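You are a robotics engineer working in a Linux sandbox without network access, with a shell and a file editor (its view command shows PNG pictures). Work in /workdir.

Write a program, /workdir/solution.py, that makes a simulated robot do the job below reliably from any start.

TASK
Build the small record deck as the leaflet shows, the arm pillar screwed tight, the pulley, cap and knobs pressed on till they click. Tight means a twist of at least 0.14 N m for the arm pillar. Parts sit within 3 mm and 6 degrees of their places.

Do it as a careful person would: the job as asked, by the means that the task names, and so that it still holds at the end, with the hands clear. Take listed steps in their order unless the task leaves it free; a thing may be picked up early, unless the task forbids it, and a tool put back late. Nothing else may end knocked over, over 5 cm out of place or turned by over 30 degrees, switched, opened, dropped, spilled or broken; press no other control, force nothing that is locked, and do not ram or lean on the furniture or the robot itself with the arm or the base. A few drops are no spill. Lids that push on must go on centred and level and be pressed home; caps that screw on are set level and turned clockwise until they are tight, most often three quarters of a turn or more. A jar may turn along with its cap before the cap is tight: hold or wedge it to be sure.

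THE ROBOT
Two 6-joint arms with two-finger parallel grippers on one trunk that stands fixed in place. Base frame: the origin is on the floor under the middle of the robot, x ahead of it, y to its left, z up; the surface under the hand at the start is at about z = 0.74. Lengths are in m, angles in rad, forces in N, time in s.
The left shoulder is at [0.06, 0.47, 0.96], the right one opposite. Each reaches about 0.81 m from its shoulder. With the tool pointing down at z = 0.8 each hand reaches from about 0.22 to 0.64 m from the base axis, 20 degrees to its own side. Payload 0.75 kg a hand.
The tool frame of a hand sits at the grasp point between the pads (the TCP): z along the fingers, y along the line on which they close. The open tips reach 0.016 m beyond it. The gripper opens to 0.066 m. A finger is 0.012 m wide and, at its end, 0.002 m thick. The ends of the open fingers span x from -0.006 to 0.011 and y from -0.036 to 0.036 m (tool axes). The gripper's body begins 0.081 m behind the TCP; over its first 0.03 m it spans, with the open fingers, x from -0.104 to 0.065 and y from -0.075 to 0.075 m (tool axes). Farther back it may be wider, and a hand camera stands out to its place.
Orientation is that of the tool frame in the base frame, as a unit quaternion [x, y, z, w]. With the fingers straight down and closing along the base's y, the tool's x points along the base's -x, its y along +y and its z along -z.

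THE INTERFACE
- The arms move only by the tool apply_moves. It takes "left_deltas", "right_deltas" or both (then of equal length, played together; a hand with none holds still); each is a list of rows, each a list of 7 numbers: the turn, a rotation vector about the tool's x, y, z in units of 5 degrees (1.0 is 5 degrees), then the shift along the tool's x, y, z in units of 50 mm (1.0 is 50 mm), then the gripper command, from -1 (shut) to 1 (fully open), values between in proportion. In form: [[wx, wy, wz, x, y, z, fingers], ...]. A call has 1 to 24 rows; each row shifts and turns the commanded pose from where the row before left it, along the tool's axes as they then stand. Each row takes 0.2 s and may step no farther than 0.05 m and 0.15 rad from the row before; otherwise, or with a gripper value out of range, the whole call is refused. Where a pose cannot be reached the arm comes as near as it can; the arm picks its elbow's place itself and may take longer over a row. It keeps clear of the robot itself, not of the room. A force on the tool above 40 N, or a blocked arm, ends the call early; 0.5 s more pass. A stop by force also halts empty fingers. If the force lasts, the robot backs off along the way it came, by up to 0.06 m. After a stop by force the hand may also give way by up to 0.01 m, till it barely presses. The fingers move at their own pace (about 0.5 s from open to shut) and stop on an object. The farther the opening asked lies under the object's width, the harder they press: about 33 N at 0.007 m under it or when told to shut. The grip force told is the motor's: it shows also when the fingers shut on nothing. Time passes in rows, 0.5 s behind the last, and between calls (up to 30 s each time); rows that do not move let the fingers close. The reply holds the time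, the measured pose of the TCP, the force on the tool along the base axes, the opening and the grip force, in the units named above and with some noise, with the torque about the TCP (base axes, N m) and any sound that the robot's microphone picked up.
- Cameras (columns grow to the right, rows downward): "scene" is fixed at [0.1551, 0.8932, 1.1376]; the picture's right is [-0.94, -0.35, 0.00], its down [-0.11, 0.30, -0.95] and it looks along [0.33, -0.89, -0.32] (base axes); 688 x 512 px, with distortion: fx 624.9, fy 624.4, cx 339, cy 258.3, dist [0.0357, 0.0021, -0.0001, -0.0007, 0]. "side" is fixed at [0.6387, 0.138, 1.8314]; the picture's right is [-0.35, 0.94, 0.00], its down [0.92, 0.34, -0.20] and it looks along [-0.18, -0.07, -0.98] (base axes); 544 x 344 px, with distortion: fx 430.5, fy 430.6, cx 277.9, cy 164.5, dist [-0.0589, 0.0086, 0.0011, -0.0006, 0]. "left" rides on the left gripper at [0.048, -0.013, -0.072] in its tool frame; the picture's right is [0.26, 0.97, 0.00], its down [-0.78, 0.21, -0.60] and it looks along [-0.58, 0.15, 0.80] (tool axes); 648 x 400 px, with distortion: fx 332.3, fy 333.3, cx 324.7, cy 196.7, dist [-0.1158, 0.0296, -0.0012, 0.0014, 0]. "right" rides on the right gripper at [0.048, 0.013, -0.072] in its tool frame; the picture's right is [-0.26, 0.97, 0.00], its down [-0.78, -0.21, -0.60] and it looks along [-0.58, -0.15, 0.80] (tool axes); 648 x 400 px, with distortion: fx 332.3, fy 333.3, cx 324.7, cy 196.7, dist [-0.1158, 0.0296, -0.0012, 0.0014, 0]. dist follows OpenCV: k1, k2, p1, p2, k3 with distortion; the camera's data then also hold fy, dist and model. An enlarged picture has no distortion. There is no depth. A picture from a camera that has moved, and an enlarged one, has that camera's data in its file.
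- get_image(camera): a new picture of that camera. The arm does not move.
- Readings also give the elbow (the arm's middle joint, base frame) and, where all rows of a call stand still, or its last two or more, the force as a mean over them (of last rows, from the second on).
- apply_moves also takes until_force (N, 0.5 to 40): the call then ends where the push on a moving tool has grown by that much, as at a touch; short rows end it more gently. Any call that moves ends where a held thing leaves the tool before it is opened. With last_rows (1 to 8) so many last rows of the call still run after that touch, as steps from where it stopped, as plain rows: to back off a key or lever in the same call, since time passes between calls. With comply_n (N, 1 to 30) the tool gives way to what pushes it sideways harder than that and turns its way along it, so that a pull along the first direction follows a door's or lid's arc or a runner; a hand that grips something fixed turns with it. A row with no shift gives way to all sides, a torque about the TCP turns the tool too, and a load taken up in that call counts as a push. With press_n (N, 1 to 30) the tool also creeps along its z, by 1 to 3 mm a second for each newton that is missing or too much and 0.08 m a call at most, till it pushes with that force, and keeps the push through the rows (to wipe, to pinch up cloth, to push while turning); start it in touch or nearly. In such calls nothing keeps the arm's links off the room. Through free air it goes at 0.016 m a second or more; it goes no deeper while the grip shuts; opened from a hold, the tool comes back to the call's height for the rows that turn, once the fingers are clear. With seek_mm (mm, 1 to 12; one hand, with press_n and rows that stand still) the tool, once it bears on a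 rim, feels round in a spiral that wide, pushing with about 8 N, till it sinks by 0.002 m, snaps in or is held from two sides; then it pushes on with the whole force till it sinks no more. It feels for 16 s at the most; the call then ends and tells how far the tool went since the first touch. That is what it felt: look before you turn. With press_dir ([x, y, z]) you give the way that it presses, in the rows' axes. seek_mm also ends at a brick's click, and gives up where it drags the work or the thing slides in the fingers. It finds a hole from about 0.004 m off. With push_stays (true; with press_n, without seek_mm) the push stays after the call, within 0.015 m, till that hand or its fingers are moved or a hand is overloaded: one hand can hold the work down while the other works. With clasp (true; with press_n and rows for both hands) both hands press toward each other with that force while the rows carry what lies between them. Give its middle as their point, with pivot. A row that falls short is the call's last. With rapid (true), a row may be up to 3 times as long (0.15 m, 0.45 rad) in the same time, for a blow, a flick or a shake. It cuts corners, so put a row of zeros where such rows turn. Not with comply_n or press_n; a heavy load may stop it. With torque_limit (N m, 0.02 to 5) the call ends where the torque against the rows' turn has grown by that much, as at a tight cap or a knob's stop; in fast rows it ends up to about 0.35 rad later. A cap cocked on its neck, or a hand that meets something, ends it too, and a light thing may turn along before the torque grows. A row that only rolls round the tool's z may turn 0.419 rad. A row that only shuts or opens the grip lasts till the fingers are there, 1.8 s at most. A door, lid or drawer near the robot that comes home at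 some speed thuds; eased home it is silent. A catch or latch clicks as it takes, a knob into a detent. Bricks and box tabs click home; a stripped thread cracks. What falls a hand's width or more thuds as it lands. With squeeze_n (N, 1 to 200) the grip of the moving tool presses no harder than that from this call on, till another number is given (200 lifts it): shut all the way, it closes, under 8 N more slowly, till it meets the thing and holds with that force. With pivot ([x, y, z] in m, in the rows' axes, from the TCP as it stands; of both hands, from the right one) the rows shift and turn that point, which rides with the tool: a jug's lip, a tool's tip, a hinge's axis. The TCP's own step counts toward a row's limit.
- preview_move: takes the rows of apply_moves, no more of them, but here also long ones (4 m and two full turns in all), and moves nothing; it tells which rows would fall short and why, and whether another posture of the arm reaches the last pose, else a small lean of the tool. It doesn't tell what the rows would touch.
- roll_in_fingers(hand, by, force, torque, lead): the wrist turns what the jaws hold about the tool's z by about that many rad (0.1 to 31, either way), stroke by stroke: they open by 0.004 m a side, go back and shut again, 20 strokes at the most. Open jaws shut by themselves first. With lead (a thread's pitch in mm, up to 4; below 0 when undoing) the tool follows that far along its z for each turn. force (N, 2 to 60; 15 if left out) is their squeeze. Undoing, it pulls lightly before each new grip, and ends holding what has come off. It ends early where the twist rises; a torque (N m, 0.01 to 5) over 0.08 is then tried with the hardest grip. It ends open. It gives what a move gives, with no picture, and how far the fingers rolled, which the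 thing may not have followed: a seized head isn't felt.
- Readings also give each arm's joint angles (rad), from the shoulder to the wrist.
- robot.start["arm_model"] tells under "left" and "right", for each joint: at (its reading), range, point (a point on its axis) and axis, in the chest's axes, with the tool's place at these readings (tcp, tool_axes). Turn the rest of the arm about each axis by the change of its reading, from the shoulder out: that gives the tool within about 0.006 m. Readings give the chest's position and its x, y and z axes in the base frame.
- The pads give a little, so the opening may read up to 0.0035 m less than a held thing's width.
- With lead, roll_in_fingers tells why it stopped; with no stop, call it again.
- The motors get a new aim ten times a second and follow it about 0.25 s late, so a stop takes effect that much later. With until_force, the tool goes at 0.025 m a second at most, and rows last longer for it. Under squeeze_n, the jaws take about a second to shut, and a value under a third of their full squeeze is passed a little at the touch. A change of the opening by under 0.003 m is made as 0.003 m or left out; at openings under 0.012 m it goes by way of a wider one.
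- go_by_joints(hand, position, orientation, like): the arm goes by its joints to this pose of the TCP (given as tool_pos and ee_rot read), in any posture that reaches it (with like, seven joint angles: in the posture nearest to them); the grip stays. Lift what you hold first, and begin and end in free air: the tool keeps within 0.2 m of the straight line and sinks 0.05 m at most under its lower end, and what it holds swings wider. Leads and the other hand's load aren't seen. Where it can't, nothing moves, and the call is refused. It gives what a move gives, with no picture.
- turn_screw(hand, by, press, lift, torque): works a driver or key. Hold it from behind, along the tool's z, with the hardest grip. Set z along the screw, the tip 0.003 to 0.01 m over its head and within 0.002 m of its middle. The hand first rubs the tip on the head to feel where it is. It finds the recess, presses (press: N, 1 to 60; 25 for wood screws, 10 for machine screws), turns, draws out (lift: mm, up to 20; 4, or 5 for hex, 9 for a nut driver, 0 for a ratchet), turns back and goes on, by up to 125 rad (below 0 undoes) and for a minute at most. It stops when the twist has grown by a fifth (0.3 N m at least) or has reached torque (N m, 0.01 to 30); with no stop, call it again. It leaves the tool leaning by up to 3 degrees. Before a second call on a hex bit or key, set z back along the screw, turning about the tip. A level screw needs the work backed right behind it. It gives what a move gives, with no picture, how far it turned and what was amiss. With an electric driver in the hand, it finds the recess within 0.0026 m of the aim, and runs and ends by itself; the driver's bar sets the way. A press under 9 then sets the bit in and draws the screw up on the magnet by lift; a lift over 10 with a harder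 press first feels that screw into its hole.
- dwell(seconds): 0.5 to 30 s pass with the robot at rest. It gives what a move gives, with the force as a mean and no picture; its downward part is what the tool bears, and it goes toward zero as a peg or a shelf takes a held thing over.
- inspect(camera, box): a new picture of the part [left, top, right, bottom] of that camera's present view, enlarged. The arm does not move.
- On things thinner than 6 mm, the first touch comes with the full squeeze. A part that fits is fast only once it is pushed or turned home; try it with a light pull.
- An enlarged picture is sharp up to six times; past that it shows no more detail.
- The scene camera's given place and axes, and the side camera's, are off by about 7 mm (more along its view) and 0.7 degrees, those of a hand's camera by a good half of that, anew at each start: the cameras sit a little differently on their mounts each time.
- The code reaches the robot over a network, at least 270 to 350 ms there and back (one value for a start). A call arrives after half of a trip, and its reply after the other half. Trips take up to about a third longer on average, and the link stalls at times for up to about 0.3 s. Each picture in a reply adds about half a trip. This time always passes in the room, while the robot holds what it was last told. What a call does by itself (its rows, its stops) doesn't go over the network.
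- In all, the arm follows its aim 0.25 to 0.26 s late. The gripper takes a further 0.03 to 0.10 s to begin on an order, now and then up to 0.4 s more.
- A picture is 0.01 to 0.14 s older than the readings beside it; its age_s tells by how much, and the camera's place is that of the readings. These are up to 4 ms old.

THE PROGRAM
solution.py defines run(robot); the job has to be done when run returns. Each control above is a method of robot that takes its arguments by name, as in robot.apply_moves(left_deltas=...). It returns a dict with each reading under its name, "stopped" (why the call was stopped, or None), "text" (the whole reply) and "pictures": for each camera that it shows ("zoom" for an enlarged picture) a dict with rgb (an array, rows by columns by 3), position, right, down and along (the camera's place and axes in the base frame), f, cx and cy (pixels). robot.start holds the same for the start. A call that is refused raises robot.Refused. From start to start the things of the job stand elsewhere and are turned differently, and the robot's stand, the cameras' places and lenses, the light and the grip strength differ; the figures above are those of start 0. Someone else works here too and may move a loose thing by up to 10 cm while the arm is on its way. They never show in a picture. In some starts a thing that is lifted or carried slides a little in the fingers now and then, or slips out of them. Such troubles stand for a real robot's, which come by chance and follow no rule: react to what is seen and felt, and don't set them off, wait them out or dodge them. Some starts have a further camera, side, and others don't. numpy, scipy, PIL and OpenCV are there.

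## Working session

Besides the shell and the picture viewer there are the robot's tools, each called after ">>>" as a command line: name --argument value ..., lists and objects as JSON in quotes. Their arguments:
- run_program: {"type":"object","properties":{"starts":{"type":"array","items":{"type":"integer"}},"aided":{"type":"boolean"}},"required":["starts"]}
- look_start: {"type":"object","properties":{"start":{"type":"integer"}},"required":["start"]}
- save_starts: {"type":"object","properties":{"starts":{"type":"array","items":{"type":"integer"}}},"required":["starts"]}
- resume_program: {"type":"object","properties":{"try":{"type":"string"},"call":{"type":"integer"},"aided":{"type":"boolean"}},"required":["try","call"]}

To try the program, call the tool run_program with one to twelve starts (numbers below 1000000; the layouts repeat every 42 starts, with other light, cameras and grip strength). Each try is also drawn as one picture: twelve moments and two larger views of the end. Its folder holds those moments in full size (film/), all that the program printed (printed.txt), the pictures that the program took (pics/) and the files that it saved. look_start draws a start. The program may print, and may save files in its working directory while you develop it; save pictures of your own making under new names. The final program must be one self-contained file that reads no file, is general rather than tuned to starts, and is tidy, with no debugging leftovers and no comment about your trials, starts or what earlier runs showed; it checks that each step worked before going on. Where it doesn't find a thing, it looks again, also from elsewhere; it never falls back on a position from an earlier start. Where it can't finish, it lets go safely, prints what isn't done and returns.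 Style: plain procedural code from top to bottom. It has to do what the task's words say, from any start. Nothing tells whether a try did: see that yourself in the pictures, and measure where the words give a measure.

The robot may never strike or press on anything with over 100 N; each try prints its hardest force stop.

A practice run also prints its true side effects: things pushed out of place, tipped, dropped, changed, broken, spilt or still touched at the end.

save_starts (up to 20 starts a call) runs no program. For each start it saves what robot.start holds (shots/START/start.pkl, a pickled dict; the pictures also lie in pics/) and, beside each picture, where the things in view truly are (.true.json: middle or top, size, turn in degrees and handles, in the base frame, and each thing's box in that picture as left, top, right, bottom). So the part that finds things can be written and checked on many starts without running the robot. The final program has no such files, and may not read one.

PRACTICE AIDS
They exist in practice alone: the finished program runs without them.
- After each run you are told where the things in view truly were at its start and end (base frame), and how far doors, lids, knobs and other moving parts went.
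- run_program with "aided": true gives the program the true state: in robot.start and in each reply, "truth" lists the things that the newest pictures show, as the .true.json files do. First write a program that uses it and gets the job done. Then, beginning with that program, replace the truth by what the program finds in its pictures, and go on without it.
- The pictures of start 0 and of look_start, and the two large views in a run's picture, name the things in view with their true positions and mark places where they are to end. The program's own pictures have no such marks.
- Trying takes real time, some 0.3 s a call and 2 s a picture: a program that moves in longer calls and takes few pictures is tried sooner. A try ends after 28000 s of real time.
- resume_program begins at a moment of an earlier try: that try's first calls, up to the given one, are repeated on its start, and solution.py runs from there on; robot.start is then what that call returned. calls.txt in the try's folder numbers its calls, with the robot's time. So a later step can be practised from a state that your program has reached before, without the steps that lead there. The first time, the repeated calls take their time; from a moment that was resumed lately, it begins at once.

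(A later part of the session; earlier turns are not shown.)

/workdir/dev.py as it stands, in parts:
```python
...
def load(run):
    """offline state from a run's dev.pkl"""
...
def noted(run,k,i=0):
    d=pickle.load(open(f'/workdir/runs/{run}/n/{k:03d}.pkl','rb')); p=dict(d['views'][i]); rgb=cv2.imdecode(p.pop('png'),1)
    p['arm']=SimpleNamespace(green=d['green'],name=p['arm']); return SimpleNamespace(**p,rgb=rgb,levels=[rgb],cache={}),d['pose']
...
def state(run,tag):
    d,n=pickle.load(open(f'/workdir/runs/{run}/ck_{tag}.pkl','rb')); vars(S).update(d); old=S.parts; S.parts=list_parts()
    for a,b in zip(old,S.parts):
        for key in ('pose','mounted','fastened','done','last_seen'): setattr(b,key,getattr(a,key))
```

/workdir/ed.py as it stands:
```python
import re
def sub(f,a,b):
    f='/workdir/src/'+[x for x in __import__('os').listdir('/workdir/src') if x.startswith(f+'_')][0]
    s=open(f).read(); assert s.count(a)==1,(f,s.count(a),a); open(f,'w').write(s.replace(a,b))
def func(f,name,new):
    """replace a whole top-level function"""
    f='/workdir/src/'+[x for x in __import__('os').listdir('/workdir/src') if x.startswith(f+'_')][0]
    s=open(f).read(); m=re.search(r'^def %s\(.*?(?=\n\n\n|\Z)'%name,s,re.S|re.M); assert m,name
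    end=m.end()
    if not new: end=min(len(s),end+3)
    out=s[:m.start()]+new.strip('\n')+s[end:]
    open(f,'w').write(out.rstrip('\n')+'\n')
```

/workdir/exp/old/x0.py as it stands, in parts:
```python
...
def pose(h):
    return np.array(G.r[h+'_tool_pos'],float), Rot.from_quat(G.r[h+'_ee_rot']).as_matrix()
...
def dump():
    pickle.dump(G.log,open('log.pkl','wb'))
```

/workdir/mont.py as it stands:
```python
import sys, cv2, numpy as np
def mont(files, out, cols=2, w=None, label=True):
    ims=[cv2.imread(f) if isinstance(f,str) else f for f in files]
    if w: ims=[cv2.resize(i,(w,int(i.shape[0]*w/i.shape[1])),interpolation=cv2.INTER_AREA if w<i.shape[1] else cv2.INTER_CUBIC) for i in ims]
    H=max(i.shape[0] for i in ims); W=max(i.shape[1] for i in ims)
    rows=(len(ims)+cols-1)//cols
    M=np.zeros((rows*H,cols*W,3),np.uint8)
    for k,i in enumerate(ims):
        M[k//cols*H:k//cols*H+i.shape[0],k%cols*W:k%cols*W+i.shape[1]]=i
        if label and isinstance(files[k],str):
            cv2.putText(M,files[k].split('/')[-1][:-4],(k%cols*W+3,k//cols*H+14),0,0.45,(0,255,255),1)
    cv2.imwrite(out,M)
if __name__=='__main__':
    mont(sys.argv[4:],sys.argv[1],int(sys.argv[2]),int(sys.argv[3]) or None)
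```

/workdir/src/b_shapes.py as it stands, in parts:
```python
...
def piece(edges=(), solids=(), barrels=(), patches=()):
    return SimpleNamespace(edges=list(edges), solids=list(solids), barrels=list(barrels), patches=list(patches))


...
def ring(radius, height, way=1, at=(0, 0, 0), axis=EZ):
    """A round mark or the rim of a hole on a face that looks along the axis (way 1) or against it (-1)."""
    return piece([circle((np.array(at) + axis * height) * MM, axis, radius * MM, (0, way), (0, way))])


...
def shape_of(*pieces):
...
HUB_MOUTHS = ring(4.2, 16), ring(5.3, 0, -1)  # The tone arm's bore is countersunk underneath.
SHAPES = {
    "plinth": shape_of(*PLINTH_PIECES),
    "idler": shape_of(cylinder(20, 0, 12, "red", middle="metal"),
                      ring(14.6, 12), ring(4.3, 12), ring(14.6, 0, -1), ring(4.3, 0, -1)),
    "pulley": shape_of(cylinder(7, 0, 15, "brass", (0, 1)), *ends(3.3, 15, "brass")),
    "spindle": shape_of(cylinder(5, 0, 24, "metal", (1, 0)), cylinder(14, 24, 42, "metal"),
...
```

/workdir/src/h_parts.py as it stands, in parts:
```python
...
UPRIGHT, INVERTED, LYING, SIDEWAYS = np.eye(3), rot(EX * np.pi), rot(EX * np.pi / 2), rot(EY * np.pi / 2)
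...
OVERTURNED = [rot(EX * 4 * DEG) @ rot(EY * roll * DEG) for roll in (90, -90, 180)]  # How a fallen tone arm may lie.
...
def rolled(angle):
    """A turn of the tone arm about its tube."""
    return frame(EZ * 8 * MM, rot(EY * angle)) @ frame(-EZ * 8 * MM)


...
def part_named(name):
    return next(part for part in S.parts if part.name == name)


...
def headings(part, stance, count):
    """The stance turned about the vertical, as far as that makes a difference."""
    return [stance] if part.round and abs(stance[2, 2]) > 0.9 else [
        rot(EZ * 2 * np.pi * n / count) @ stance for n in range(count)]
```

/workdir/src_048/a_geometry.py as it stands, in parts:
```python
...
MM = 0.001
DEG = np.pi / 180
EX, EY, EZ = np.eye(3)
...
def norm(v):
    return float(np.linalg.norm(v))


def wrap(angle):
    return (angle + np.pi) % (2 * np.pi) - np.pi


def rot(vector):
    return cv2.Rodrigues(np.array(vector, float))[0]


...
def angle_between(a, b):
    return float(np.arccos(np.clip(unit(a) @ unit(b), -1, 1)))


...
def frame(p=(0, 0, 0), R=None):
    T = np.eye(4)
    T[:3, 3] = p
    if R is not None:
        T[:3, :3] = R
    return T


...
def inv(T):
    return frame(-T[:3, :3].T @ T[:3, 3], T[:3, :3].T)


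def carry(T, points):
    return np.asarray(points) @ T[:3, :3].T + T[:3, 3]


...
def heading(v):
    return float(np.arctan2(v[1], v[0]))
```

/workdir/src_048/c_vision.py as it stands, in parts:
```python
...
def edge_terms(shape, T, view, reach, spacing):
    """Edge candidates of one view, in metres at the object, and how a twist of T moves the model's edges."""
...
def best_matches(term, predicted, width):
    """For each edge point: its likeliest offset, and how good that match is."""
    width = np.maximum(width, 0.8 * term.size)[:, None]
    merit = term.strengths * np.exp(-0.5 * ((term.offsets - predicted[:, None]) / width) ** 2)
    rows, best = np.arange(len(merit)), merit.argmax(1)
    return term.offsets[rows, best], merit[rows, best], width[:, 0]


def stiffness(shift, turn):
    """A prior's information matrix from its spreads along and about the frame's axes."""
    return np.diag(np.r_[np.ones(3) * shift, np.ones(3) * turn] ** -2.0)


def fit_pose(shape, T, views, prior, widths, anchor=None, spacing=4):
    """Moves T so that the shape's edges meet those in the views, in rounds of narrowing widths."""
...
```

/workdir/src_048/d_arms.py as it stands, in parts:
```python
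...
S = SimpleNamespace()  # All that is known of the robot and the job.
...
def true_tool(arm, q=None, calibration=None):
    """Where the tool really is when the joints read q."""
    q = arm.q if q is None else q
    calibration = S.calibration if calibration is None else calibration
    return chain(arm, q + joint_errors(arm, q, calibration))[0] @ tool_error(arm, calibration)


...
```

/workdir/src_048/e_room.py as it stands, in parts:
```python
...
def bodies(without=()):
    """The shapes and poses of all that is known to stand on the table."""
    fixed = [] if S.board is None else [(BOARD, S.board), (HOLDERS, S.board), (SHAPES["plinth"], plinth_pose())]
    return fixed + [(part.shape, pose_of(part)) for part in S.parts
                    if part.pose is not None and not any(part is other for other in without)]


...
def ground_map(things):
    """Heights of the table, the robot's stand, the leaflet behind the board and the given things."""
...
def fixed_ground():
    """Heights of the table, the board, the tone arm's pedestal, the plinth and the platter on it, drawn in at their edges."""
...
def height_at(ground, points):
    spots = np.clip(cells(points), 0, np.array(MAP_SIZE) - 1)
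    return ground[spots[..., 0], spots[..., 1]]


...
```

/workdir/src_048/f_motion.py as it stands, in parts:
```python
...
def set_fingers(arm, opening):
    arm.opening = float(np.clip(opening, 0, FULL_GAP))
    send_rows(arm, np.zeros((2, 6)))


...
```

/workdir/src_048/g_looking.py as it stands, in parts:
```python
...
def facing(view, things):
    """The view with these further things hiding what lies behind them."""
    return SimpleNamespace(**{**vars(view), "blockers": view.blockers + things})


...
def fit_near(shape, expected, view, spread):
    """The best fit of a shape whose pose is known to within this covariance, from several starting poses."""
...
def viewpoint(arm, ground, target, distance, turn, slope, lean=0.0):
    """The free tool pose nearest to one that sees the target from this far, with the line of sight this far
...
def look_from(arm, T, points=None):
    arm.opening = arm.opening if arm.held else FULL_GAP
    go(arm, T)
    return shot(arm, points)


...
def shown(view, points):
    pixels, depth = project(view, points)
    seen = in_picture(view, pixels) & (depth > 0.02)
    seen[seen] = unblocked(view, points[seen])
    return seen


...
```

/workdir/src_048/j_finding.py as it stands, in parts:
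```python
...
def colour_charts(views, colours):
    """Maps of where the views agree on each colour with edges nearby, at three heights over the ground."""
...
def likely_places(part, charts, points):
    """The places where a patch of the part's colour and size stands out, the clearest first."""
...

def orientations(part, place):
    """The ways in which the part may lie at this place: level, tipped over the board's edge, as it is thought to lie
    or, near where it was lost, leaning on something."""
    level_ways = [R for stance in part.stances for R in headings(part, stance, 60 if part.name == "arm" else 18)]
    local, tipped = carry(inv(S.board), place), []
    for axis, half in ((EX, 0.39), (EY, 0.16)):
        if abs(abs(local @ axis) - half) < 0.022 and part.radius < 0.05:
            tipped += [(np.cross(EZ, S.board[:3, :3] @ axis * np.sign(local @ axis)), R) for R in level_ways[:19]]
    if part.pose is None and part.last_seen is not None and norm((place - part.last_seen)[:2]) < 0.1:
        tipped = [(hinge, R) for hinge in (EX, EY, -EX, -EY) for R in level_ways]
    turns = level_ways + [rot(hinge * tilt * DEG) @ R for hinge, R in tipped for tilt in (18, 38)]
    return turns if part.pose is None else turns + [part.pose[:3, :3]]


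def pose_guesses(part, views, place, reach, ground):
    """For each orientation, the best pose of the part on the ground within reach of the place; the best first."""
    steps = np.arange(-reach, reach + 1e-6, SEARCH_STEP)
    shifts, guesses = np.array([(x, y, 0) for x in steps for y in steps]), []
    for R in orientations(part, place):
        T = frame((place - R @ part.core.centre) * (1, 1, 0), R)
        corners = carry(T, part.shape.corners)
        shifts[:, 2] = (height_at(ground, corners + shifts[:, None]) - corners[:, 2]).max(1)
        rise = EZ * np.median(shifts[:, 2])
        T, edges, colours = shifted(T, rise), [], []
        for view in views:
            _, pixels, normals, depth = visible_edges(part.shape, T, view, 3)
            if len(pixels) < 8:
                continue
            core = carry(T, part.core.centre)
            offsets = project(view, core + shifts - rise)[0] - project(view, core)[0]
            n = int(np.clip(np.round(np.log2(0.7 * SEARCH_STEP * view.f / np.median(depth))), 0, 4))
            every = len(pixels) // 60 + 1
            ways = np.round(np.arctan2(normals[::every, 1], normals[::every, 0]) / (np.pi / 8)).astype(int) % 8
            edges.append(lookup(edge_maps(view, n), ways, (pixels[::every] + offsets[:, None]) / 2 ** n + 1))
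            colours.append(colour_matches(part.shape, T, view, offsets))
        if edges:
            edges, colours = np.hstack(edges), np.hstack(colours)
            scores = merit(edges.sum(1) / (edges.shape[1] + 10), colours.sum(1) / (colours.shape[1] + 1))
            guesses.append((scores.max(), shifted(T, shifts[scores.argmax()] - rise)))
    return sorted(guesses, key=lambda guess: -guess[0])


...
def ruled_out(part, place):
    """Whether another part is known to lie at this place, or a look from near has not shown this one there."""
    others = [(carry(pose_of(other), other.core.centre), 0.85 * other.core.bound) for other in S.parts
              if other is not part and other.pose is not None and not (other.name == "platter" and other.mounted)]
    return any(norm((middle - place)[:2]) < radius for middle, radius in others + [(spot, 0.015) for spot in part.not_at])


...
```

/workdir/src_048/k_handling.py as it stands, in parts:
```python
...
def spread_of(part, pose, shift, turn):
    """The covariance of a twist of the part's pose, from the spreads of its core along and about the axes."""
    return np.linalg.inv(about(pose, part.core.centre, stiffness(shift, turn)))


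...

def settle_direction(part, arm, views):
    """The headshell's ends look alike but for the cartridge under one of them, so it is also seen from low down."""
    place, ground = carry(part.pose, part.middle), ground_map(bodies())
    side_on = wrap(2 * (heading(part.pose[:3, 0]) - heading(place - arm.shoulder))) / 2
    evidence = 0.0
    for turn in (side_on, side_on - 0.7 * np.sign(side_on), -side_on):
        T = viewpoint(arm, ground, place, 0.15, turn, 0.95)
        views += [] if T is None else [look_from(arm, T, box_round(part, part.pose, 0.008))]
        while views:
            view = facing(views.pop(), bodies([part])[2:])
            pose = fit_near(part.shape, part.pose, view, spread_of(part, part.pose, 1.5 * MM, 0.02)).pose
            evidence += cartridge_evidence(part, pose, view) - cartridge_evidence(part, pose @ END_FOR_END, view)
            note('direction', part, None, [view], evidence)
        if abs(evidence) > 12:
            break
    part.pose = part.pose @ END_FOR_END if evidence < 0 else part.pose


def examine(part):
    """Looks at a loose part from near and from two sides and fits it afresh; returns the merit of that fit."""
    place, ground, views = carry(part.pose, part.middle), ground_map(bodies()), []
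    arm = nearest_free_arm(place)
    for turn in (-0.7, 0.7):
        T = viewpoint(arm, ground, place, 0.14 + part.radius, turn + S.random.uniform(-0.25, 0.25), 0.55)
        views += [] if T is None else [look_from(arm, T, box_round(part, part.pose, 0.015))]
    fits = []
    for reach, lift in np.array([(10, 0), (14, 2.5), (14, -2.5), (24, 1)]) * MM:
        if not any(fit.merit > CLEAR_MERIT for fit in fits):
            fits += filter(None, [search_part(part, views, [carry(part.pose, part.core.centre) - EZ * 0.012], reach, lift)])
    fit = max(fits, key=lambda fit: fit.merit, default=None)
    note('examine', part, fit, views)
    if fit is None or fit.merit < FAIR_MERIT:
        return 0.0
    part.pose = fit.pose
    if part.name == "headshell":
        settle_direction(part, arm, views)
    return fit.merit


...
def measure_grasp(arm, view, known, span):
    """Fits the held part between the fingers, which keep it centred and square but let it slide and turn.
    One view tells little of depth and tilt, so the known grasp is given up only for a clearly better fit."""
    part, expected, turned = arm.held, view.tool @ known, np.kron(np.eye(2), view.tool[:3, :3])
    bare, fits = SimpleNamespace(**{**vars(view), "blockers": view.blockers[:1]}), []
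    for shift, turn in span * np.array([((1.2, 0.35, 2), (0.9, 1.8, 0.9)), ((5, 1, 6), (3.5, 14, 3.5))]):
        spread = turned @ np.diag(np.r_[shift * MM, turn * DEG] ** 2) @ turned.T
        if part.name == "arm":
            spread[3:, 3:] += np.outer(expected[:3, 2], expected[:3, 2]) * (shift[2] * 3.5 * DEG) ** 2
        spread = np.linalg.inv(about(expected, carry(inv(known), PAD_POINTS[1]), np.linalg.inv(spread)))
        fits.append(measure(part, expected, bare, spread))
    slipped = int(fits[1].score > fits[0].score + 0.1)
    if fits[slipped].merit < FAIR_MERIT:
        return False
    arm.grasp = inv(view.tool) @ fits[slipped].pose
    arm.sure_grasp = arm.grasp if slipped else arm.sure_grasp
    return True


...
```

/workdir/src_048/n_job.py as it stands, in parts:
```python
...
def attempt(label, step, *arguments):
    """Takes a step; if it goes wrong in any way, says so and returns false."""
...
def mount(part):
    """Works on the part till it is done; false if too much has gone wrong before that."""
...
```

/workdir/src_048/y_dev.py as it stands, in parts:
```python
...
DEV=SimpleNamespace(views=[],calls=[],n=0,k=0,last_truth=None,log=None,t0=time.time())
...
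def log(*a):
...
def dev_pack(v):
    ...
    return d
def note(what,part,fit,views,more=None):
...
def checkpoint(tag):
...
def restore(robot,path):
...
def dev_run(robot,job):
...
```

```bash
cd /workdir && cat > tmp/e.py <<'EOF'
from ed import *
sub('j','''    level_ways = [R for stance in part.stances for R in headings(part, stance, 60 if part.name == "arm" else 18)]
    local, tipped = carry(inv(S.board), place), []
''','''    if part.name == "arm":
        return tone_arm_orientations(part)
    level_ways = [R for stance in part.stances for R in headings(part, stance, 18)]
    local, tipped = carry(inv(S.board), place), []
''')
sub('j','''def orientations(part, place):''','''def tone_arm_orientations(part):
    """Once it has been handled the tone arm may lie on its side, and if it was lost either end may be propped up."""
    rolls = (0, 90) if part.move else (0,)
    pitches = (-22, -10, 2, 14, 26) if part.pose is None and part.last_seen is not None else (2,)
    stances = [rot(EX * pitch * DEG) @ rot(EY * roll * DEG) for roll in rolls for pitch in pitches]
    return [R for stance in stances for R in headings(part, stance, 60)] + ([] if part.pose is None else [part.pose[:3, :3]])


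def orientations(part, place):''')
sub('j','''        corners = carry(T, part.shape.corners)
''','''        corners = carry(T, part.skin if part.name == "arm" else part.shape.corners)
''')
sub('k','''def examine(part):''','''def bore_evidence(pose, view):
    """Above 0 where the tone arm's hub shows the mouth of its bore that it should at this pose, below 0 for the other."""
    fits = [fit_pose(shape_of(*HUB_MOUTHS, piece(solids=SHAPES["arm"].solids)), T, [view], stiffness(0.4 * MM, 0.002),
                     np.array([0.4, 0.25, 0.2]) * MM) for T in (pose, pose @ rolled(np.pi))]
    note('bore', None, None, [], [(round(fit.score, 2), fit.count) for fit in fits])
    return (fits[0].score - fits[1].score) * (min(fit.count for fit in fits) > 15)


def settle_roll(part, arm):
    """Looks closely at the faces of the tone arm's hub, to tell how it is rolled about its tube and which way up."""
    place, ground, evidence = carry(part.pose, part.core.centre), ground_map(bodies()), 0.0
    side_on = wrap(2 * (heading(part.pose[:3, 1]) + np.pi / 2 - heading(place - arm.shoulder))) / 2
    for turn in (side_on, side_on - np.pi * np.sign(side_on), side_on - 0.8 * np.sign(side_on)):
        T = viewpoint(arm, ground, place, 0.15, turn, 0.85)
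        if T is None:
            continue
        view = facing(look_from(arm, T, place + 0.025 * np.r_[np.eye(3), -np.eye(3)]), bodies([part])[2:])
        starts = [part.pose @ rolled(roll * DEG) for roll in range(-90, 90, 15)]
        fit = max((fit_near(part.shape, T, view, spread_of(part, T, 1.5 * MM, 0.05)) for T in starts), key=lambda fit: fit.score)
        evidence += bore_evidence(fit.pose, view)
        note('roll', part, fit, [view], evidence)
        part.pose = fit.pose
    part.pose = part.pose @ rolled(np.pi * (evidence < 0))
    part.stances = [UPRIGHT] + [stance for stance in OVERTURNED if stance[2, 2] > part.pose[2, 2] - 0.6]


def examine(part):''')
sub('k','''        settle_direction(part, arm, views)
''','''        settle_direction(part, arm, views)
    elif part.name == "arm" and part.move:
        settle_roll(part, arm)
''')
EOF
PYTHONPATH=. python3 tmp/e.py; python3 - <<'EOF'
import re
s=open('/workdir/src/g_looking.py').read()
for name in ('fit_near','shown','start_up'):
    m=re.search(r'^def %s\(.*?(?=^def |\Z)'%name,s,re.S|re.M)
    print(m.group(0) if m else name+' ?')
EOF
cat > exp/drop.py <<'EOF'
# practice harness: opens the fingers at a random point of a carry toward the seat
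DROP=SimpleNamespace(left={},armed=False,rng=np.random.default_rng(1),span=(0.15,0.95))
plain_line_up,plain_follow,plain_examine=line_up,follow,examine
def line_up(arm,tool):
    DROP.armed=DROP.left.get(arm.held.label,0)>0
    try: return plain_line_up(arm,tool)
    finally: DROP.armed=False
def follow(arm,path,free=True):
    if DROP.armed and arm.held and len(path)>8:
        DROP.armed=False; DROP.left[arm.held.label]-=1
        n=int(len(path)*DROP.rng.uniform(*DROP.span))
        plain_follow(arm,path[:max(n-2,1)],False)
        arm.opening=arm.gap+0.005
        plain_follow(arm,path[max(n-2,1):n+2],False)
        set_fingers(arm,0)
        log('DROPPED',arm.held.label,n,len(path),true_tool(arm)[:3,3],arm.gap)
        return False
    return plain_follow(arm,path,free)
def tell(part):
    for t in (DEV.last_truth or []):
        if t['name'].split()[-1]==part.label.split()[-1]: log('TRUTH',t['name'],t['centre'],t['yaw'],t.get('tilt'),t.get('foot_top_z'))
def examine(part):
    m=plain_examine(part); tell(part)
    if m: log('BELIEF',part.label,(carry(part.pose,part.middle)*1000).round(),'tilt %.0f'%(angle_between(part.pose[:3,2],EZ)/DEG),'merit %.2f'%m)
    return m
plain_find_parts=find_parts
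def find_parts(views):
    if any(p.move for p in S.parts):
        os.makedirs('n',exist_ok=True)
        pickle.dump([dict(dev_pack(v),blockers=v.blockers) for v in views],open('n/survey%d.pkl'%DEV.n,'wb')); checkpoint('s%d'%DEV.n)
    plain_find_parts(views)
    log('FOUND',[(p.name,round(p.fit.merit,2)) for p in S.parts if p.move and p.pose is not None and not p.mounted and hasattr(p,'fit')])
EOF
cat > exp/d1.py <<'EOF'
TRIES=5
def job(robot):
    restore(robot,'/workdir/runs/049_start430324/ck_6arm.pkl')
    DROP.left['tone arm']=2
    print(mount(part_named('arm')))
def run(robot): dev_run(robot,job)
EOF
./mk exp/drop.py exp/d1.py
```

```text
def fit_near(shape, expected, view, spread):
    """The best fit of a shape whose pose is known to within this covariance, from several starting poses."""
    spread = (spread + spread.T) / 2
    prior, starts = np.linalg.inv(spread), [expected]
    levers = (shape.corners ** 2).sum(1)
    reach, farthest = np.sqrt(np.trace(spread[:3, :3]) + np.trace(spread[3:, 3:]) * np.array([levers.mean(), levers.max()]) / 2)
    if farthest > 2.5 * MM:
        count = int(min(60, farthest / (0.5 * MM)))
        variances, axes = np.linalg.eigh(spread[3:, 3:])
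        loosest = spread[:, 3:] @ axes[:, 2] / np.sqrt(variances[2])
        draws = np.random.default_rng(0).multivariate_normal(np.zeros(6), spread, count) * 0.7
        draws += np.outer(np.linspace(-2.5, 2.5, count) - draws[:, 3:] @ axes[:, 2] / np.sqrt(variances[2]), loosest)
        found = [hit for draw in draws for hit in shift_search(shape, nudged(expected, draw), view, 2 * reach, min(2 * MM, reach / 4))]
        starts += [T for _, T in sorted(found, key=lambda hit: -hit[0])[:6]]
    widths = np.array([w * MM for w in (4, 2.5, 1.5, 1, 0.7, 0.4, 0.3) if w * MM < 1.5 * reach + 0.5 * MM])
    fits = [fit_pose(shape, T, [view], prior, widths if T is expected else widths[widths < max(1.6 * MM, reach / 4)], expected)
            for T in starts]
    return max(fits, key=lambda fit: fit.score)



def shown(view, points):
    pixels, depth = project(view, points)
    seen = in_picture(view, pixels) & (depth > 0.02)
    seen[seen] = unblocked(view, points[seen])
    return seen



def start_up(robot):
    S.robot, S.reading, S.board, S.parts, S.arms = robot, robot.start, None, [], []
    S.random, S.plinth_sure = np.random.default_rng(0), False
    for n, name in enumerate(("left", "right")):
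        arm = SimpleNamespace(name=name, shoulder=SHOULDERS[name], held=None, grasp=None, mishaps=0, opening=FULL_GAP,
                              state=slice(n * len(ARM_SPREADS), (n + 1) * len(ARM_SPREADS)))
        arm.lens = make_view(robot.start["pictures"][name])
        arm.given_mount = arm.mount = inv(read_tool(arm)) @ arm.lens.pose
        S.arms.append(arm)
    take_reading(robot.start)
    for arm in S.arms:
        arm.lag, arm.aim = USUAL_LAG.copy(), arm.q - USUAL_LAG - FRICTION_BAND / 2



2849 solution.py
```

>>> resume_program --try "049_start430324" --call 533 --aided true

```text
start 430324: the program ran to its end; ended at 1857 s after 248 calls; force stops 0; side effects: none; picture: runs/050_start430324/film.png
truly, at the start (base frame, m): deck plinth middle [0.551, -0.168, 0.776], turned 178.0 degrees; idler wheel middle [0.401, 0.082, 0.756], turned 87.0 degrees; platter spindle middle [0.373, 0.264, 0.775], turned 28.0 degrees; deck platter middle [0.565, 0.174, 0.767], turned -63.0 degrees; record weight middle [0.64, -0.435, 0.758], turned -2.0 degrees; arm rest middle [0.48, -0.475, 0.776], turned -90.0 degrees; tone arm middle [0.563, -0.335, 0.77], turned -90.0 degrees; counterweight middle [0.456, -0.351, 0.762], turned -116.0 degrees; headshell middle [0.431, -0.483, 0.76], turned 107.0 degrees; motor pulley middle [0.369, -0.119, 0.757], turned 37.0 degrees; arm pillar middle [0.451, -0.424, 0.763], turned 107.0 degrees; pivot cap middle [0.491, -0.409, 0.757], turned 163.0 degrees; deck knob middle [0.427, -0.308, 0.758], turned -70.0 degrees; deck knob middle [0.661, -0.387, 0.758], turned 30.0 degrees; record deck parts board middle [0.525, -0.14, 0.756], turned -90.0 degrees
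truly, at the end (base frame, m): deck plinth middle [0.519, -0.184, 0.776], turned 171.0 degrees; idler wheel middle [0.576, -0.242, 0.795], turned 45.0 degrees; platter spindle middle [0.542, -0.195, 0.799], turned -34.0 degrees; deck platter middle [0.543, -0.195, 0.807], turned -109.0 degrees; record weight middle [0.64, -0.435, 0.758], turned -2.0 degrees; arm rest middle [0.419, -0.147, 0.798], turned -10.0 degrees; tone arm middle [0.413, -0.185, 0.818], turned 170.0 degrees; counterweight middle [0.456, -0.351, 0.762], turned -116.0 degrees; headshell middle [0.431, -0.483, 0.76], turned 107.0 degrees; motor pulley middle [0.59, -0.217, 0.795], turned 46.0 degrees; arm pillar middle [0.406, -0.221, 0.811], turned -132.0 degrees; pivot cap middle [0.491, -0.409, 0.757], turned 163.0 degrees; deck knob middle [0.427, -0.308, 0.758], turned -70.0 degrees; deck knob middle [0.661, -0.388, 0.758], turned 30.0 degrees; record deck parts board middle [0.525, -0.14, 0.756], turned -90.0 degrees
tone arm: the arm was stopped
tone arm: the arm was stopped
tone arm: it is not on its seat
True
```

```bash
cd /workdir; cat > lq <<'EOF'
#!/bin/bash
# lq RUN [exclude]: compact log
egrep -v "close plinth|slide|plinth plinth|${2:-zzzz}" /workdir/runs/$1/log.txt | sed -E 's/ +/ /g; s/np.float64//g; s/merit 0.00 //; s/^ ?([0-9]+) ([0-9]+) /\1 \2s /; s/\[ /[/g; s/ \]/]/g; s/([0-9]\.[0-9])[0-9]([] ])/\1\2/g2' | cut -c1-${W:-140}
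EOF
chmod +x lq; ./lq 050_start430324 measure
```

```text
537 1410s #1 examine arm merit 0.34 edge 0.4 n 585 at [782.6 -343.6 746.0] axis [0.0 0.0 1.] 
537 1410s TRUTH tone arm [0.563, -0.335, 0.77] -90.0 0 [0.762, 0.778]
537 1410s BELIEF tone arm [783. -344. 746.] tilt 3 merit 0.34
543 1444s FOUND []
547 1466s #5 examine arm merit 0.63 edge 0.7 n 566 at [569.2 -328.8 772.3] axis [0. -0. 1.] 
547 1466s TRUTH tone arm [0.563, -0.335, 0.77] -90.0 0 [0.762, 0.778]
547 1466s BELIEF tone arm [569. -329. 772.] tilt 0 merit 0.63
547 1466s #6 plan arm ('right', 0, (0.12), (0.13))
553 1477s #11 closed arm [20.7 -0.3 0.1 0.64]
559 1498s DROPPED tone arm 16 29 [0.5 -0.24 0.8] 0.0
559 1498s #14 SETBACK plinth tone arm: the arm was stopped
585 1541s #26 board plinth [-1.03 -0.9 0.6 0. 0. 0.1]
594 1557s CHECKPOINT s594 594
594 1695s FOUND [('arm', (0.6))]
598 1718s #31 examine arm merit 0.58 edge 0.7 n 476 at [506.8 -235.0 820.0] axis [-0.0 0.0 1.] 
600 1727s #32 bore plinth [(0.92, 46), (0.2, 59)]
600 1727s #33 roll arm edge 0.71 n 463 at [507.2 -234.8 819.3] axis [-0.0 0.0 1.] 0.726686625734339
603 1739s #34 bore plinth [(0.93, 50), (0.02, 63)]
603 1739s #35 roll arm edge 0.79 n 466 at [507.8 -235.2 819.6] axis [-0.0 0.0 1.] 1.6345229704122728
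605 1748s #36 bore plinth [(0.95, 45), (0.01, 57)]
605 1748s #37 roll arm edge 0.82 n 384 at [507.1 -234.9 819.6] axis [-0.0 0.0 1.] 2.571660104651027
605 1748s TRUTH tone arm [0.502, -0.241, 0.817] -132.0 3 [0.806, 0.829]
605 1748s BELIEF tone arm [507. -235. 820.] tilt 3 merit 0.58
605 1749s #38 plan arm ('right', 3, (0.1), (0.13))
611 1762s #43 closed arm [20.9 0.39 0.4 0.6]
617 1778s DROPPED tone arm 14 16 [0.41 -0.2 0.8] 0.0
617 1778s #46 SETBACK plinth tone arm: the arm was stopped
643 1817s #58 board plinth [-1.08 0.1 0.8 0. 0. 0.0]
653 1834s #65 SETBACK plinth tone arm: it is not on its seat
676 1874s #77 board plinth [-0.04 0.3 0.2 0. 0. -0.0]
685 1889s CHECKPOINT s685 685
685 1935s FOUND [('arm', (0.41))]
689 1962s #82 examine arm merit 0.18 edge 0.3 n 492 at [667.9 -184.3 791.] axis [0.9 -0.1 0.0] 
689 1962s TRUTH tone arm [0.445, -0.188, 0.793] -178.0 3 [0.781, 0.804]
710 1998s CHECKPOINT s710 710
710 2050s FOUND [('arm', (0.63))]
715 2075s #93 examine arm merit 0.63 edge 0.8 n 514 at [449.9 -181.9 795.0] axis [0. 0.0 1.] 
717 2083s #94 bore plinth [(0.93, 31), (0.31, 37)]
717 2083s #95 roll arm edge 0.77 n 405 at [450.0 -182.1 794.8] axis [-0.0 0.0 1.] 0.6110599194085843
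720 2093s #96 bore plinth [(0.92, 44), (0.23, 56)]
720 2093s #97 roll arm edge 0.72 n 270 at [449.4 -182.2 794.4] axis [0.0 0.0 1.] 1.3039196064253833
723 2105s #98 bore plinth [(0.94, 41), (0.02, 51)]
723 2105s #99 roll arm edge 0.77 n 559 at [450.1 -182.2 794.7] axis [-0. 0.0 1.] 2.2277130802321032
723 2105s TRUTH tone arm [0.445, -0.188, 0.793] -178.0 3 [0.781, 0.804]
723 2105s BELIEF tone arm [450. -182. 795.] tilt 3 merit 0.63
723 2107s #100 plan arm ('right', 3, (0.52), (1.61))
730 2121s #106 closed arm [6.7 0.45 0.7 -0.1]
737 2141s #111 down arm [-1.04 0.6 -0.7 -2.4 -0.1 6.7]
744 2155s #112 examine arm merit 0.63 edge 0.7 n 511 at [434.4 -410.8 759.6] axis [0.0 0. 1.] 
746 2164s #113 bore plinth [(0.94, 44), (0.21, 55)]
746 2164s #114 roll arm edge 0.78 n 496 at [434.7 -411.5 759.1] axis [0.0 0.0 1.] 0.7319070979046414
749 2177s #115 bore plinth [(0.9, 44), (0.23, 56)]
749 2177s #116 roll arm edge 0.69 n 515 at [434.3 -410.9 759.2] axis [0.0 0.0 1.] 1.3995878289940342
751 2188s #117 bore plinth [(0.94, 47), (0.01, 59)]
751 2188s #118 roll arm edge 0.77 n 605 at [434.6 -411.3 759.5] axis [0.0 0.0 1.] 2.332455797550846
751 2188s TRUTH tone arm [0.428, -0.417, 0.757] 120.0 3 [0.745, 0.768]
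751 2188s BELIEF tone arm [435. -411. 760.] tilt 3 merit 0.63
751 2188s #119 plan arm ('right', 13, (0.07), (0.09))
757 2199s #124 closed arm [20.7 -0.58 0.0 1.5]
775 2250s #144 tried arm [-0.29 -0.1 -0. -0.2 -0.1 0.2 0.4]
781 2263s #147 seated arm [105.11 54.9 24.8]
781 2263s #148 error arm [0.63 0.1 0.8]
```

```bash
cd /workdir
cat > exp/d2.py <<'EOF'
TRIES=4
LIE=[True]
plain_bore,plain_settle=bore_evidence,settle_roll
def bore_evidence(pose,view): return plain_bore(pose,view)*(-1 if LIE[0] else 1)
def settle_roll(part,arm):
    plain_settle(part,arm)
    if LIE[0] and part.pose[2,2]>0.7:
        LIE[0]=False; log('NO MORE LIES'); plain_settle(part,arm)
def job(robot):
    restore(robot,'/workdir/runs/049_start430324/ck_6arm.pkl')
    part=part_named('arm')
    part.pose=S.board@frame((0.1945,0.075,0.012)); part.move=SimpleNamespace(arm=S.arms[0],grasp=0)
    for n in range(14):
        if not attempt('x',advance,part): attempt('y',recover,part)
        if part.done or any(a.held and a.width>0.015 for a in S.arms): break
def run(robot): dev_run(robot,job)
EOF
./mk exp/drop.py exp/d2.py
```

```text
2859 solution.py
```

>>> resume_program --try "049_start430324" --call 533 --aided true

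```text
start 430324: the program ran to its end; ended at 1990 s after 252 calls; force stops 0; side effects: none; picture: runs/051_start430324/film.png
truly, at the start (base frame, m): deck plinth middle [0.551, -0.168, 0.776], turned 178.0 degrees; idler wheel middle [0.401, 0.082, 0.756], turned 87.0 degrees; platter spindle middle [0.373, 0.264, 0.775], turned 28.0 degrees; deck platter middle [0.565, 0.174, 0.767], turned -63.0 degrees; record weight middle [0.64, -0.435, 0.758], turned -2.0 degrees; arm rest middle [0.48, -0.475, 0.776], turned -90.0 degrees; tone arm middle [0.563, -0.335, 0.77], turned -90.0 degrees; counterweight middle [0.456, -0.351, 0.762], turned -116.0 degrees; headshell middle [0.431, -0.483, 0.76], turned 107.0 degrees; motor pulley middle [0.369, -0.119, 0.757], turned 37.0 degrees; arm pillar middle [0.451, -0.424, 0.763], turned 107.0 degrees; pivot cap middle [0.491, -0.409, 0.757], turned 163.0 degrees; deck knob middle [0.427, -0.308, 0.758], turned -70.0 degrees; deck knob middle [0.661, -0.387, 0.758], turned 30.0 degrees; record deck parts board middle [0.525, -0.14, 0.756], turned -90.0 degrees
truly, at the end (base frame, m): deck plinth middle [0.519, -0.183, 0.776], turned 171.0 degrees; platter spindle middle [0.542, -0.195, 0.799], turned -34.0 degrees; deck platter middle [0.543, -0.195, 0.807], turned -109.0 degrees; record weight middle [0.64, -0.435, 0.758], turned -2.0 degrees; arm rest middle [0.419, -0.147, 0.798], turned -9.0 degrees; tone arm middle [0.432, -0.42, 0.758], turned -149.0 degrees; counterweight middle [0.456, -0.351, 0.762], turned -116.0 degrees; headshell middle [0.431, -0.483, 0.76], turned 107.0 degrees; arm pillar middle [0.406, -0.221, 0.811], turned -132.0 degrees; pivot cap middle [0.491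, -0.409, 0.757], turned 163.0 degrees; deck knob middle [0.427, -0.308, 0.758], turned -70.0 degrees; deck knob middle [0.661, -0.387, 0.758], turned 30.0 degrees; record deck parts board middle [0.525, -0.14, 0.756], turned -90.0 degrees
```

```bash
cd /workdir; W=125 ./lq 051_start430324 "BELIEF|measure" | sed 's/bore plinth//; s/tone arm//; s/ n [0-9]* at.*axis/ ax/'
```

```text
537 10s #1 examine arm merit 0.60 edge 0.7 ax [0. -0. 1.] 
539 17s #2  [(0.89, 44), (0.21, 56)]
539 17s #3 roll arm edge 0.70 ax [0. -0. 1.] -0.6801986793221162
542 29s #4  [(0.93, 48), (0.02, 61)]
542 29s #5 roll arm edge 0.81 ax [0. 0. 1.] -1.5980625326727445
544 39s #6  [(0.92, 45), (0.22, 58)]
544 39s #7 roll arm edge 0.82 ax [0. 0. 1.] -2.288856845772459
544 39s TRUTH  [0.563, -0.335, 0.77] -90.0 0 [0.762, 0.778]
544 51s #8 plan arm ('right', 55, (0.62), (3.48))
550 70s #13 closed arm [6.9 -0.78 -0.1 -1.2]
573 120s CHECKPOINT s573 573
573 157s FOUND [('arm', (0.43))]
577 187s #22 examine arm merit 0.14 edge 0.2 ax [1. 0.0 0.0] 
577 187s TRUTH  [0.564, -0.469, 0.757] -114.0 3 [0.745, 0.768]
599 222s CHECKPOINT s599 599
599 272s FOUND [('arm', (0.58))]
603 295s #34 examine arm merit 0.59 edge 0.6 ax [-0.0 0.0 1.] 
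605 302s #35  [(0.92, 44), (0.22, 56)]
605 302s #36 roll arm edge 0.67 ax [-0.0 0.0 1.] -0.7014979066428858
608 313s #37  [(0.94, 46), (0.22, 58)]
608 313s #38 roll arm edge 0.76 ax [-0.0 0.0 1.] -1.420035241353211
611 324s #39  [(0.93, 44), (0.06, 55)]
611 324s #40 roll arm edge 0.78 ax [-0.0 0.0 1.] -2.285476767368487
611 324s TRUTH  [0.564, -0.469, 0.757] -114.0 3 [0.745, 0.768]
611 337s #41 plan arm ('right', 23, (0.47), (5.03))
618 357s #47 closed arm [6.7 -0.5 -0.28 0.7]
626 381s #52 down arm [-0.62 -1.1 -0.5 0.9 0.9 7.4]
633 396s #53 examine arm merit 0.60 edge 0.7 ax [0.0 0.0 1.] 
635 405s #54  [(0.94, 44), (0.21, 56)]
635 405s #55 roll arm edge 0.78 ax [0.0 0.0 1.] -0.7269787975913797
638 415s #56  [(0.91, 44), (0.23, 56)]
638 415s #57 roll arm edge 0.70 ax [0.0 0.0 1.] -1.4059022905717486
640 426s #58  [(0.94, 47), (0.02, 59)]
640 426s #59 roll arm edge 0.76 ax [0.0 0.0 1.] -2.323435599496097
640 426s TRUTH  [0.427, -0.419, 0.757] 119.0 3 [0.745, 0.768]
640 438s #60 plan arm ('right', 38, (0.61), (3.51))
648 462s #66 closed arm [6.9 0.25 -0.1 -0.4]
658 496s #71 down arm [0.14 -0.9 -1.1 -4.6 0.5 5.9]
665 512s #72 examine arm merit 0.60 edge 0.7 ax [-0.5 0.8 0.0] 
667 521s #73  [(0.8, 47), (0.74, 60)]
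667 521s #74 roll arm edge 0.72 ax [-0.5 0.8 -0.0] -0.06245733958181632
670 534s #75  [(0.03, 59), (0.76, 47)]
670 534s #76 roll arm edge 0.59 ax [-0.5 0.8 0.] 0.6705479007785707
672 546s #77  [(0.36, 41), (0.63, 52)]
672 546s #78 roll arm edge 0.68 ax [-0.5 0.8 -0.] 0.9417595203504214
672 546s TRUTH  [0.43, -0.418, 0.758] 30.0 90 [0.742, 0.775]
672 561s #79 plan arm ('right', 35, (0.56), (1.75))
678 580s #84 closed arm [6.9 0.05 0.2 1.0]
686 604s #89 down arm [0.55 0.7 -0.7 -5.7 -0.6 6.1]
694 626s #90 examine arm merit 0.59 edge 0.7 ax [0.0 0.0 1.] 
696 635s #91  [(0.85, 44), (0.8, 55)]
696 635s #92 roll arm edge 0.70 ax [0.0 0.0 1.] -0.04943966224634633
699 646s #93  [(0.86, 44), (0.88, 56)]
699 646s #94 roll arm edge 0.62 ax [0.0 0.0 1.] -0.02642224215667799
701 655s #95  [(0.93, 47), (0.82, 60)]
701 655s #96 roll arm edge 0.70 ax [0.0 0.0 1.] -0.13463326231487938
701 655s TRUTH  [0.431, -0.419, 0.757] -60.0 177 [0.745, 0.768]
701 666s #97 plan arm ('right', 38, (0.71), (3.61))
713 711s #107 closed arm [6.9 -0.93 -0.5 0.5]
725 756s #112 down arm [-0.47 -0.2 -1.1 -3.1 -0.4 6.7]
732 773s #113 examine arm merit 0.60 edge 0.7 ax [-0.5 0.8 0.0] 
734 781s #114  [(0.73, 47), (0.03, 59)]
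734 781s #115 roll arm edge 0.78 ax [-0.5 0.8 -0.] -0.6974959611301077
737 793s #116  [(0.87, 60), (0.72, 47)]
737 793s #117 roll arm edge 0.69 ax [-0.5 0.8 0.] -0.8489665631722493
739 803s #118  [(0.69, 41), (0.23, 52)]
739 803s #119 roll arm edge 0.73 ax [-0.5 0.8 -0.] -1.3027165906266367
739 803s TRUTH  [0.43, -0.418, 0.758] -149.0 90 [0.742, 0.775]
739 813s #120 plan arm ('right', 37, (0.59), (1.75))
746 832s #125 closed arm [6.9 0.84 -0.3 -0.2]
755 861s #130 down arm [2.89 1.5 0.3 -0.8 0.4 4.2]
762 878s #131 examine arm merit 0.56 edge 0.7 ax [-0. 0.0 1.] 
764 887s #132  [(0.88, 45), (0.86, 56)]
764 887s #133 roll arm edge 0.64 ax [-0. 0. 1.] -0.017709357855114072
767 900s #134  [(0.85, 49), (0.85, 62)]
767 900s #135 roll arm edge 0.69 ax [0. 0. 1.] -0.014132192300620794
770 915s #136  [(0.89, 45), (0.8, 57)]
770 915s #137 roll arm edge 0.70 ax [-0. 0. 1.] -0.10470300945894995
770 915s TRUTH  [0.55, -0.471, 0.758] 0.0 180 [0.75, 0.766]
770 933s #138 plan arm ('right', 40, (0.61), (3.51))
775 955s #142 closed arm [6.9 0.21 -0.3 1.3]
782 977s #147 down arm [1.95 -2.1 -1.1 -4.7 -0.1 6.]
```

```bash
cd /workdir
R=runs/051_start430324/n; python3 mont.py tmp/a.png 3 400 $R/074_*jpg $R/076_*jpg $R/078_*jpg $R/092_*jpg $R/096_*jpg $R/055_*jpg; ./lq 051_start430324 | sed -n '/#8 plan/,/s573/p'
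cat >> dev.py <<'EOF'
def old_survey(run,n):
    state(run,'s%d'%n); views=[]
    for p in pickle.load(open(f'/workdir/runs/{run}/n/survey{n}.pkl','rb')):
        p=dict(p); rgb=cv2.imdecode(p.pop('png'),1); p['arm']=S.arms[p['arm']=='right']
        views.append(SimpleNamespace(**p,rgb=rgb,levels=[rgb],cache={}))
    return views
EOF
cat > exp/fa.py <<'EOF'
from dev import *
for run,n,mid,yaw in (('050_start430324',594,(507,-235),-132),('050_start430324',685,(450,-182),-178),('051_start430324',573,(570,-463),-114)):
    views=old_survey(run,n); part=S.parts[6]; part.move=True
    hub=np.r_[mid,0]*MM+rot(EZ*yaw*DEG)@EY*0.037
    charts,points=colour_charts([facing(v,bodies()[2:]) for v in views],{'metal'})
    places=[p for p in likely_places(part,charts,points) if not ruled_out(part,p)]
    d=[round(norm((p-hub)[:2])*1000) for p in places]
    print(run,n,len(views),'last_seen',part.last_seen,'hub',hub,d[:30], [int(shown(facing(v,bodies()[2:]),np.array([np.r_[hub[:2],height_at(fixed_ground(),hub)+0.016]]))[0]) for v in views])
EOF
./py exp/fa.py 2>&1 | tail; R=runs/051_start430324/n; python3 mont.py tmp/a.png 3 400 $R/074_*jpg $R/076_*jpg $R/078_*jpg $R/092_*jpg $R/096_*jpg $R/055_*jpg
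```

```text
544 51s #8 plan arm ('right', 55, (0.62), (3.48))
546 63s #9 measure arm merit 0.50 edge 0.6 n 193 moved [2.2 0.6 -1.5 -0.8 -1.8 -1.9] 
550 70s #13 closed arm [6.9 -0.78 -0.1 -1.2]
553 78s #14 measure arm merit 0.64 edge 0.7 n 171 moved [-0.8 -1.4 0.8 0.0 1.4 2.0] 
553 78s #15 measure arm merit 0.56 edge 0.7 n 179 moved [0.1 0.0 -0.4 -0.4 2.8 3.4] 
573 120s CHECKPOINT s573 573
050_start430324 594 4 last_seen [ 0.496 -0.236  0.882] hub [ 0.534 -0.26   0.   ] [269, 217, 225, 194, 156, 179, 173, 159, 6, 178, 170, 237, 226, 164, 236, 243, 196, 250, 176, 115, 246, 250, 199, 101, 242, 347, 289, 297, 103, 82] [1, 0, 1, 1]
050_start430324 685 4 last_seen [ 0.412 -0.215  0.812] hub [ 0.451 -0.219  0.   ] [244, 168, 198, 160, 231, 209, 93, 97, 23, 160, 195, 241, 93, 226, 3, 272, 272, 260, 265, 303, 251, 199, 238, 232, 192, 284, 45, 262, 127, 299] [1, 1, 0, 1]
051_start430324 573 6 last_seen [ 0.556 -0.47   0.766] hub [ 0.604 -0.478  0.   ] [262, 283, 260, 126, 319, 288, 102, 173, 229, 286, 95, 202, 189, 170, 178, 253, 49, 194, 206, 294, 65, 270, 352, 58, 4, 25, 332, 150, 118, 67] [1, 1, 1, 1, 1, 1]
```

View /workdir/tmp/a.png

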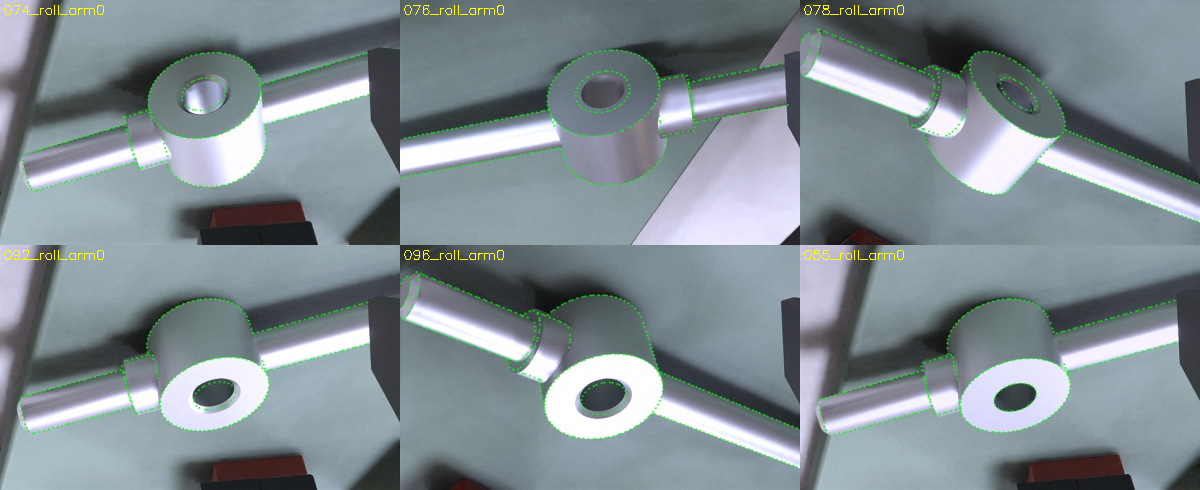

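```bash
cd /workdir && grep -h " found " runs/*/log.txt | grep -o "arm [0-9.]*" | tr '\n' ' '; echo; grep -h "examine arm" runs/04[0-9]*/log.txt | awk '{print $7}' | tr '\n' ' '; echo; cat > exp/be.py <<'EOF'
from dev import *
run='051_start430324'
ks=[int(os.path.basename(f)[:3]) for f in sorted(glob.glob(f'runs/{run}/n/*_roll_arm0.jpg'))]
solid=piece(solids=SHAPES['arm'].solids)
def both(*r): return shape_of(solid,*[ring(a,16-d) for a,d in r],*[ring(a,d,-1) for a,d in r])
for k in ks[3:]:
    v,T=noted(run,k); out=[]
    for r in (4.2,4.9,5.1,5.3,5.5,5.7):
        term=edge_terms(both((r,0)),T,v,1*MM,3)
        out.append(best_matches(term,0*term.size,0.25*MM)[1].mean())
    print(k,np.array(out).round(2),len(term.size),'%.2f'%(term.size.mean()*1000))
EOF
./py exp/be.py
```

```text
arm 0.57 arm 0.51 arm 0.61 arm 0.63 arm 0.56 arm 0.46 arm 0.49 arm 0.58 arm 0.57 arm 0.56 arm 0.57 arm 0.48 arm 0.51 arm 0.58 arm 0.54 arm 0.59 arm 0.54 arm 0.57 arm 0.51 arm 0.62 arm 0.56 arm 0.41 arm 0.54 arm 0.46 arm 0.50 arm 0.54 arm 0.52 arm 0.61 arm 0.67 arm 0.45 arm 0.42 arm 0.54 arm 0.61 arm 0.63 arm 0.59 arm 0.54 arm 0.58 arm 0.61 arm 0.61 arm 0.63 arm 0.45 arm 0.62 arm 0.60 arm 0.60 arm 0.63 arm 0.61 arm 0.46 arm 0.65 arm 0.59 arm 0.47 arm 0.59 arm 0.62 arm 0.55 arm 0.47 arm 0.59 arm 0.56 arm 0.61 arm 0.47 arm 0.50 arm 0.55 arm 0.46 arm 0.50 arm 0.54 arm 0.38 
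0.63 0.62 0.67 0.69 0.69 0.65 0.64 0.55 0.56 0.60 0.57 0.65 0.67 0.64 0.67 0.69 0.61 0.57 0.61 0.31 0.61 
36 [0.93 0.15 0.05 0.02 0.02 0.02] 69 0.12
38 [0.95 0.12 0.03 0.01 0.01 0.01] 70 0.12
40 [0.94 0.12 0.04 0.02 0.02 0.02] 69 0.12
55 [0.94 0.12 0.04 0.01 0.01 0.01] 68 0.12
57 [0.92 0.13 0.04 0.01 0.02 0.02] 69 0.12
59 [0.94 0.1  0.03 0.01 0.01 0.01] 70 0.11
74 [0.21 0.49 0.69 0.79 0.59 0.3 ] 71 0.12
76 [0.8  0.09 0.03 0.03 0.03 0.04] 71 0.12
78 [0.18 0.43 0.58 0.65 0.56 0.37] 64 0.12
92 [0.17 0.46 0.7  0.79 0.61 0.33] 68 0.12
94 [0.19 0.46 0.71 0.82 0.67 0.39] 69 0.12
96 [0.2  0.55 0.79 0.85 0.62 0.3 ] 70 0.11
115 [0.77 0.1  0.04 0.03 0.03 0.04] 71 0.12
117 [0.21 0.4  0.72 0.86 0.65 0.32] 71 0.12
119 [0.72 0.22 0.12 0.07 0.06 0.06] 64 0.12
133 [0.19 0.47 0.72 0.84 0.68 0.38] 69 0.12
135 [0.21 0.44 0.69 0.83 0.64 0.33] 71 0.11
137 [0.17 0.46 0.73 0.82 0.64 0.35] 69 0.12
```

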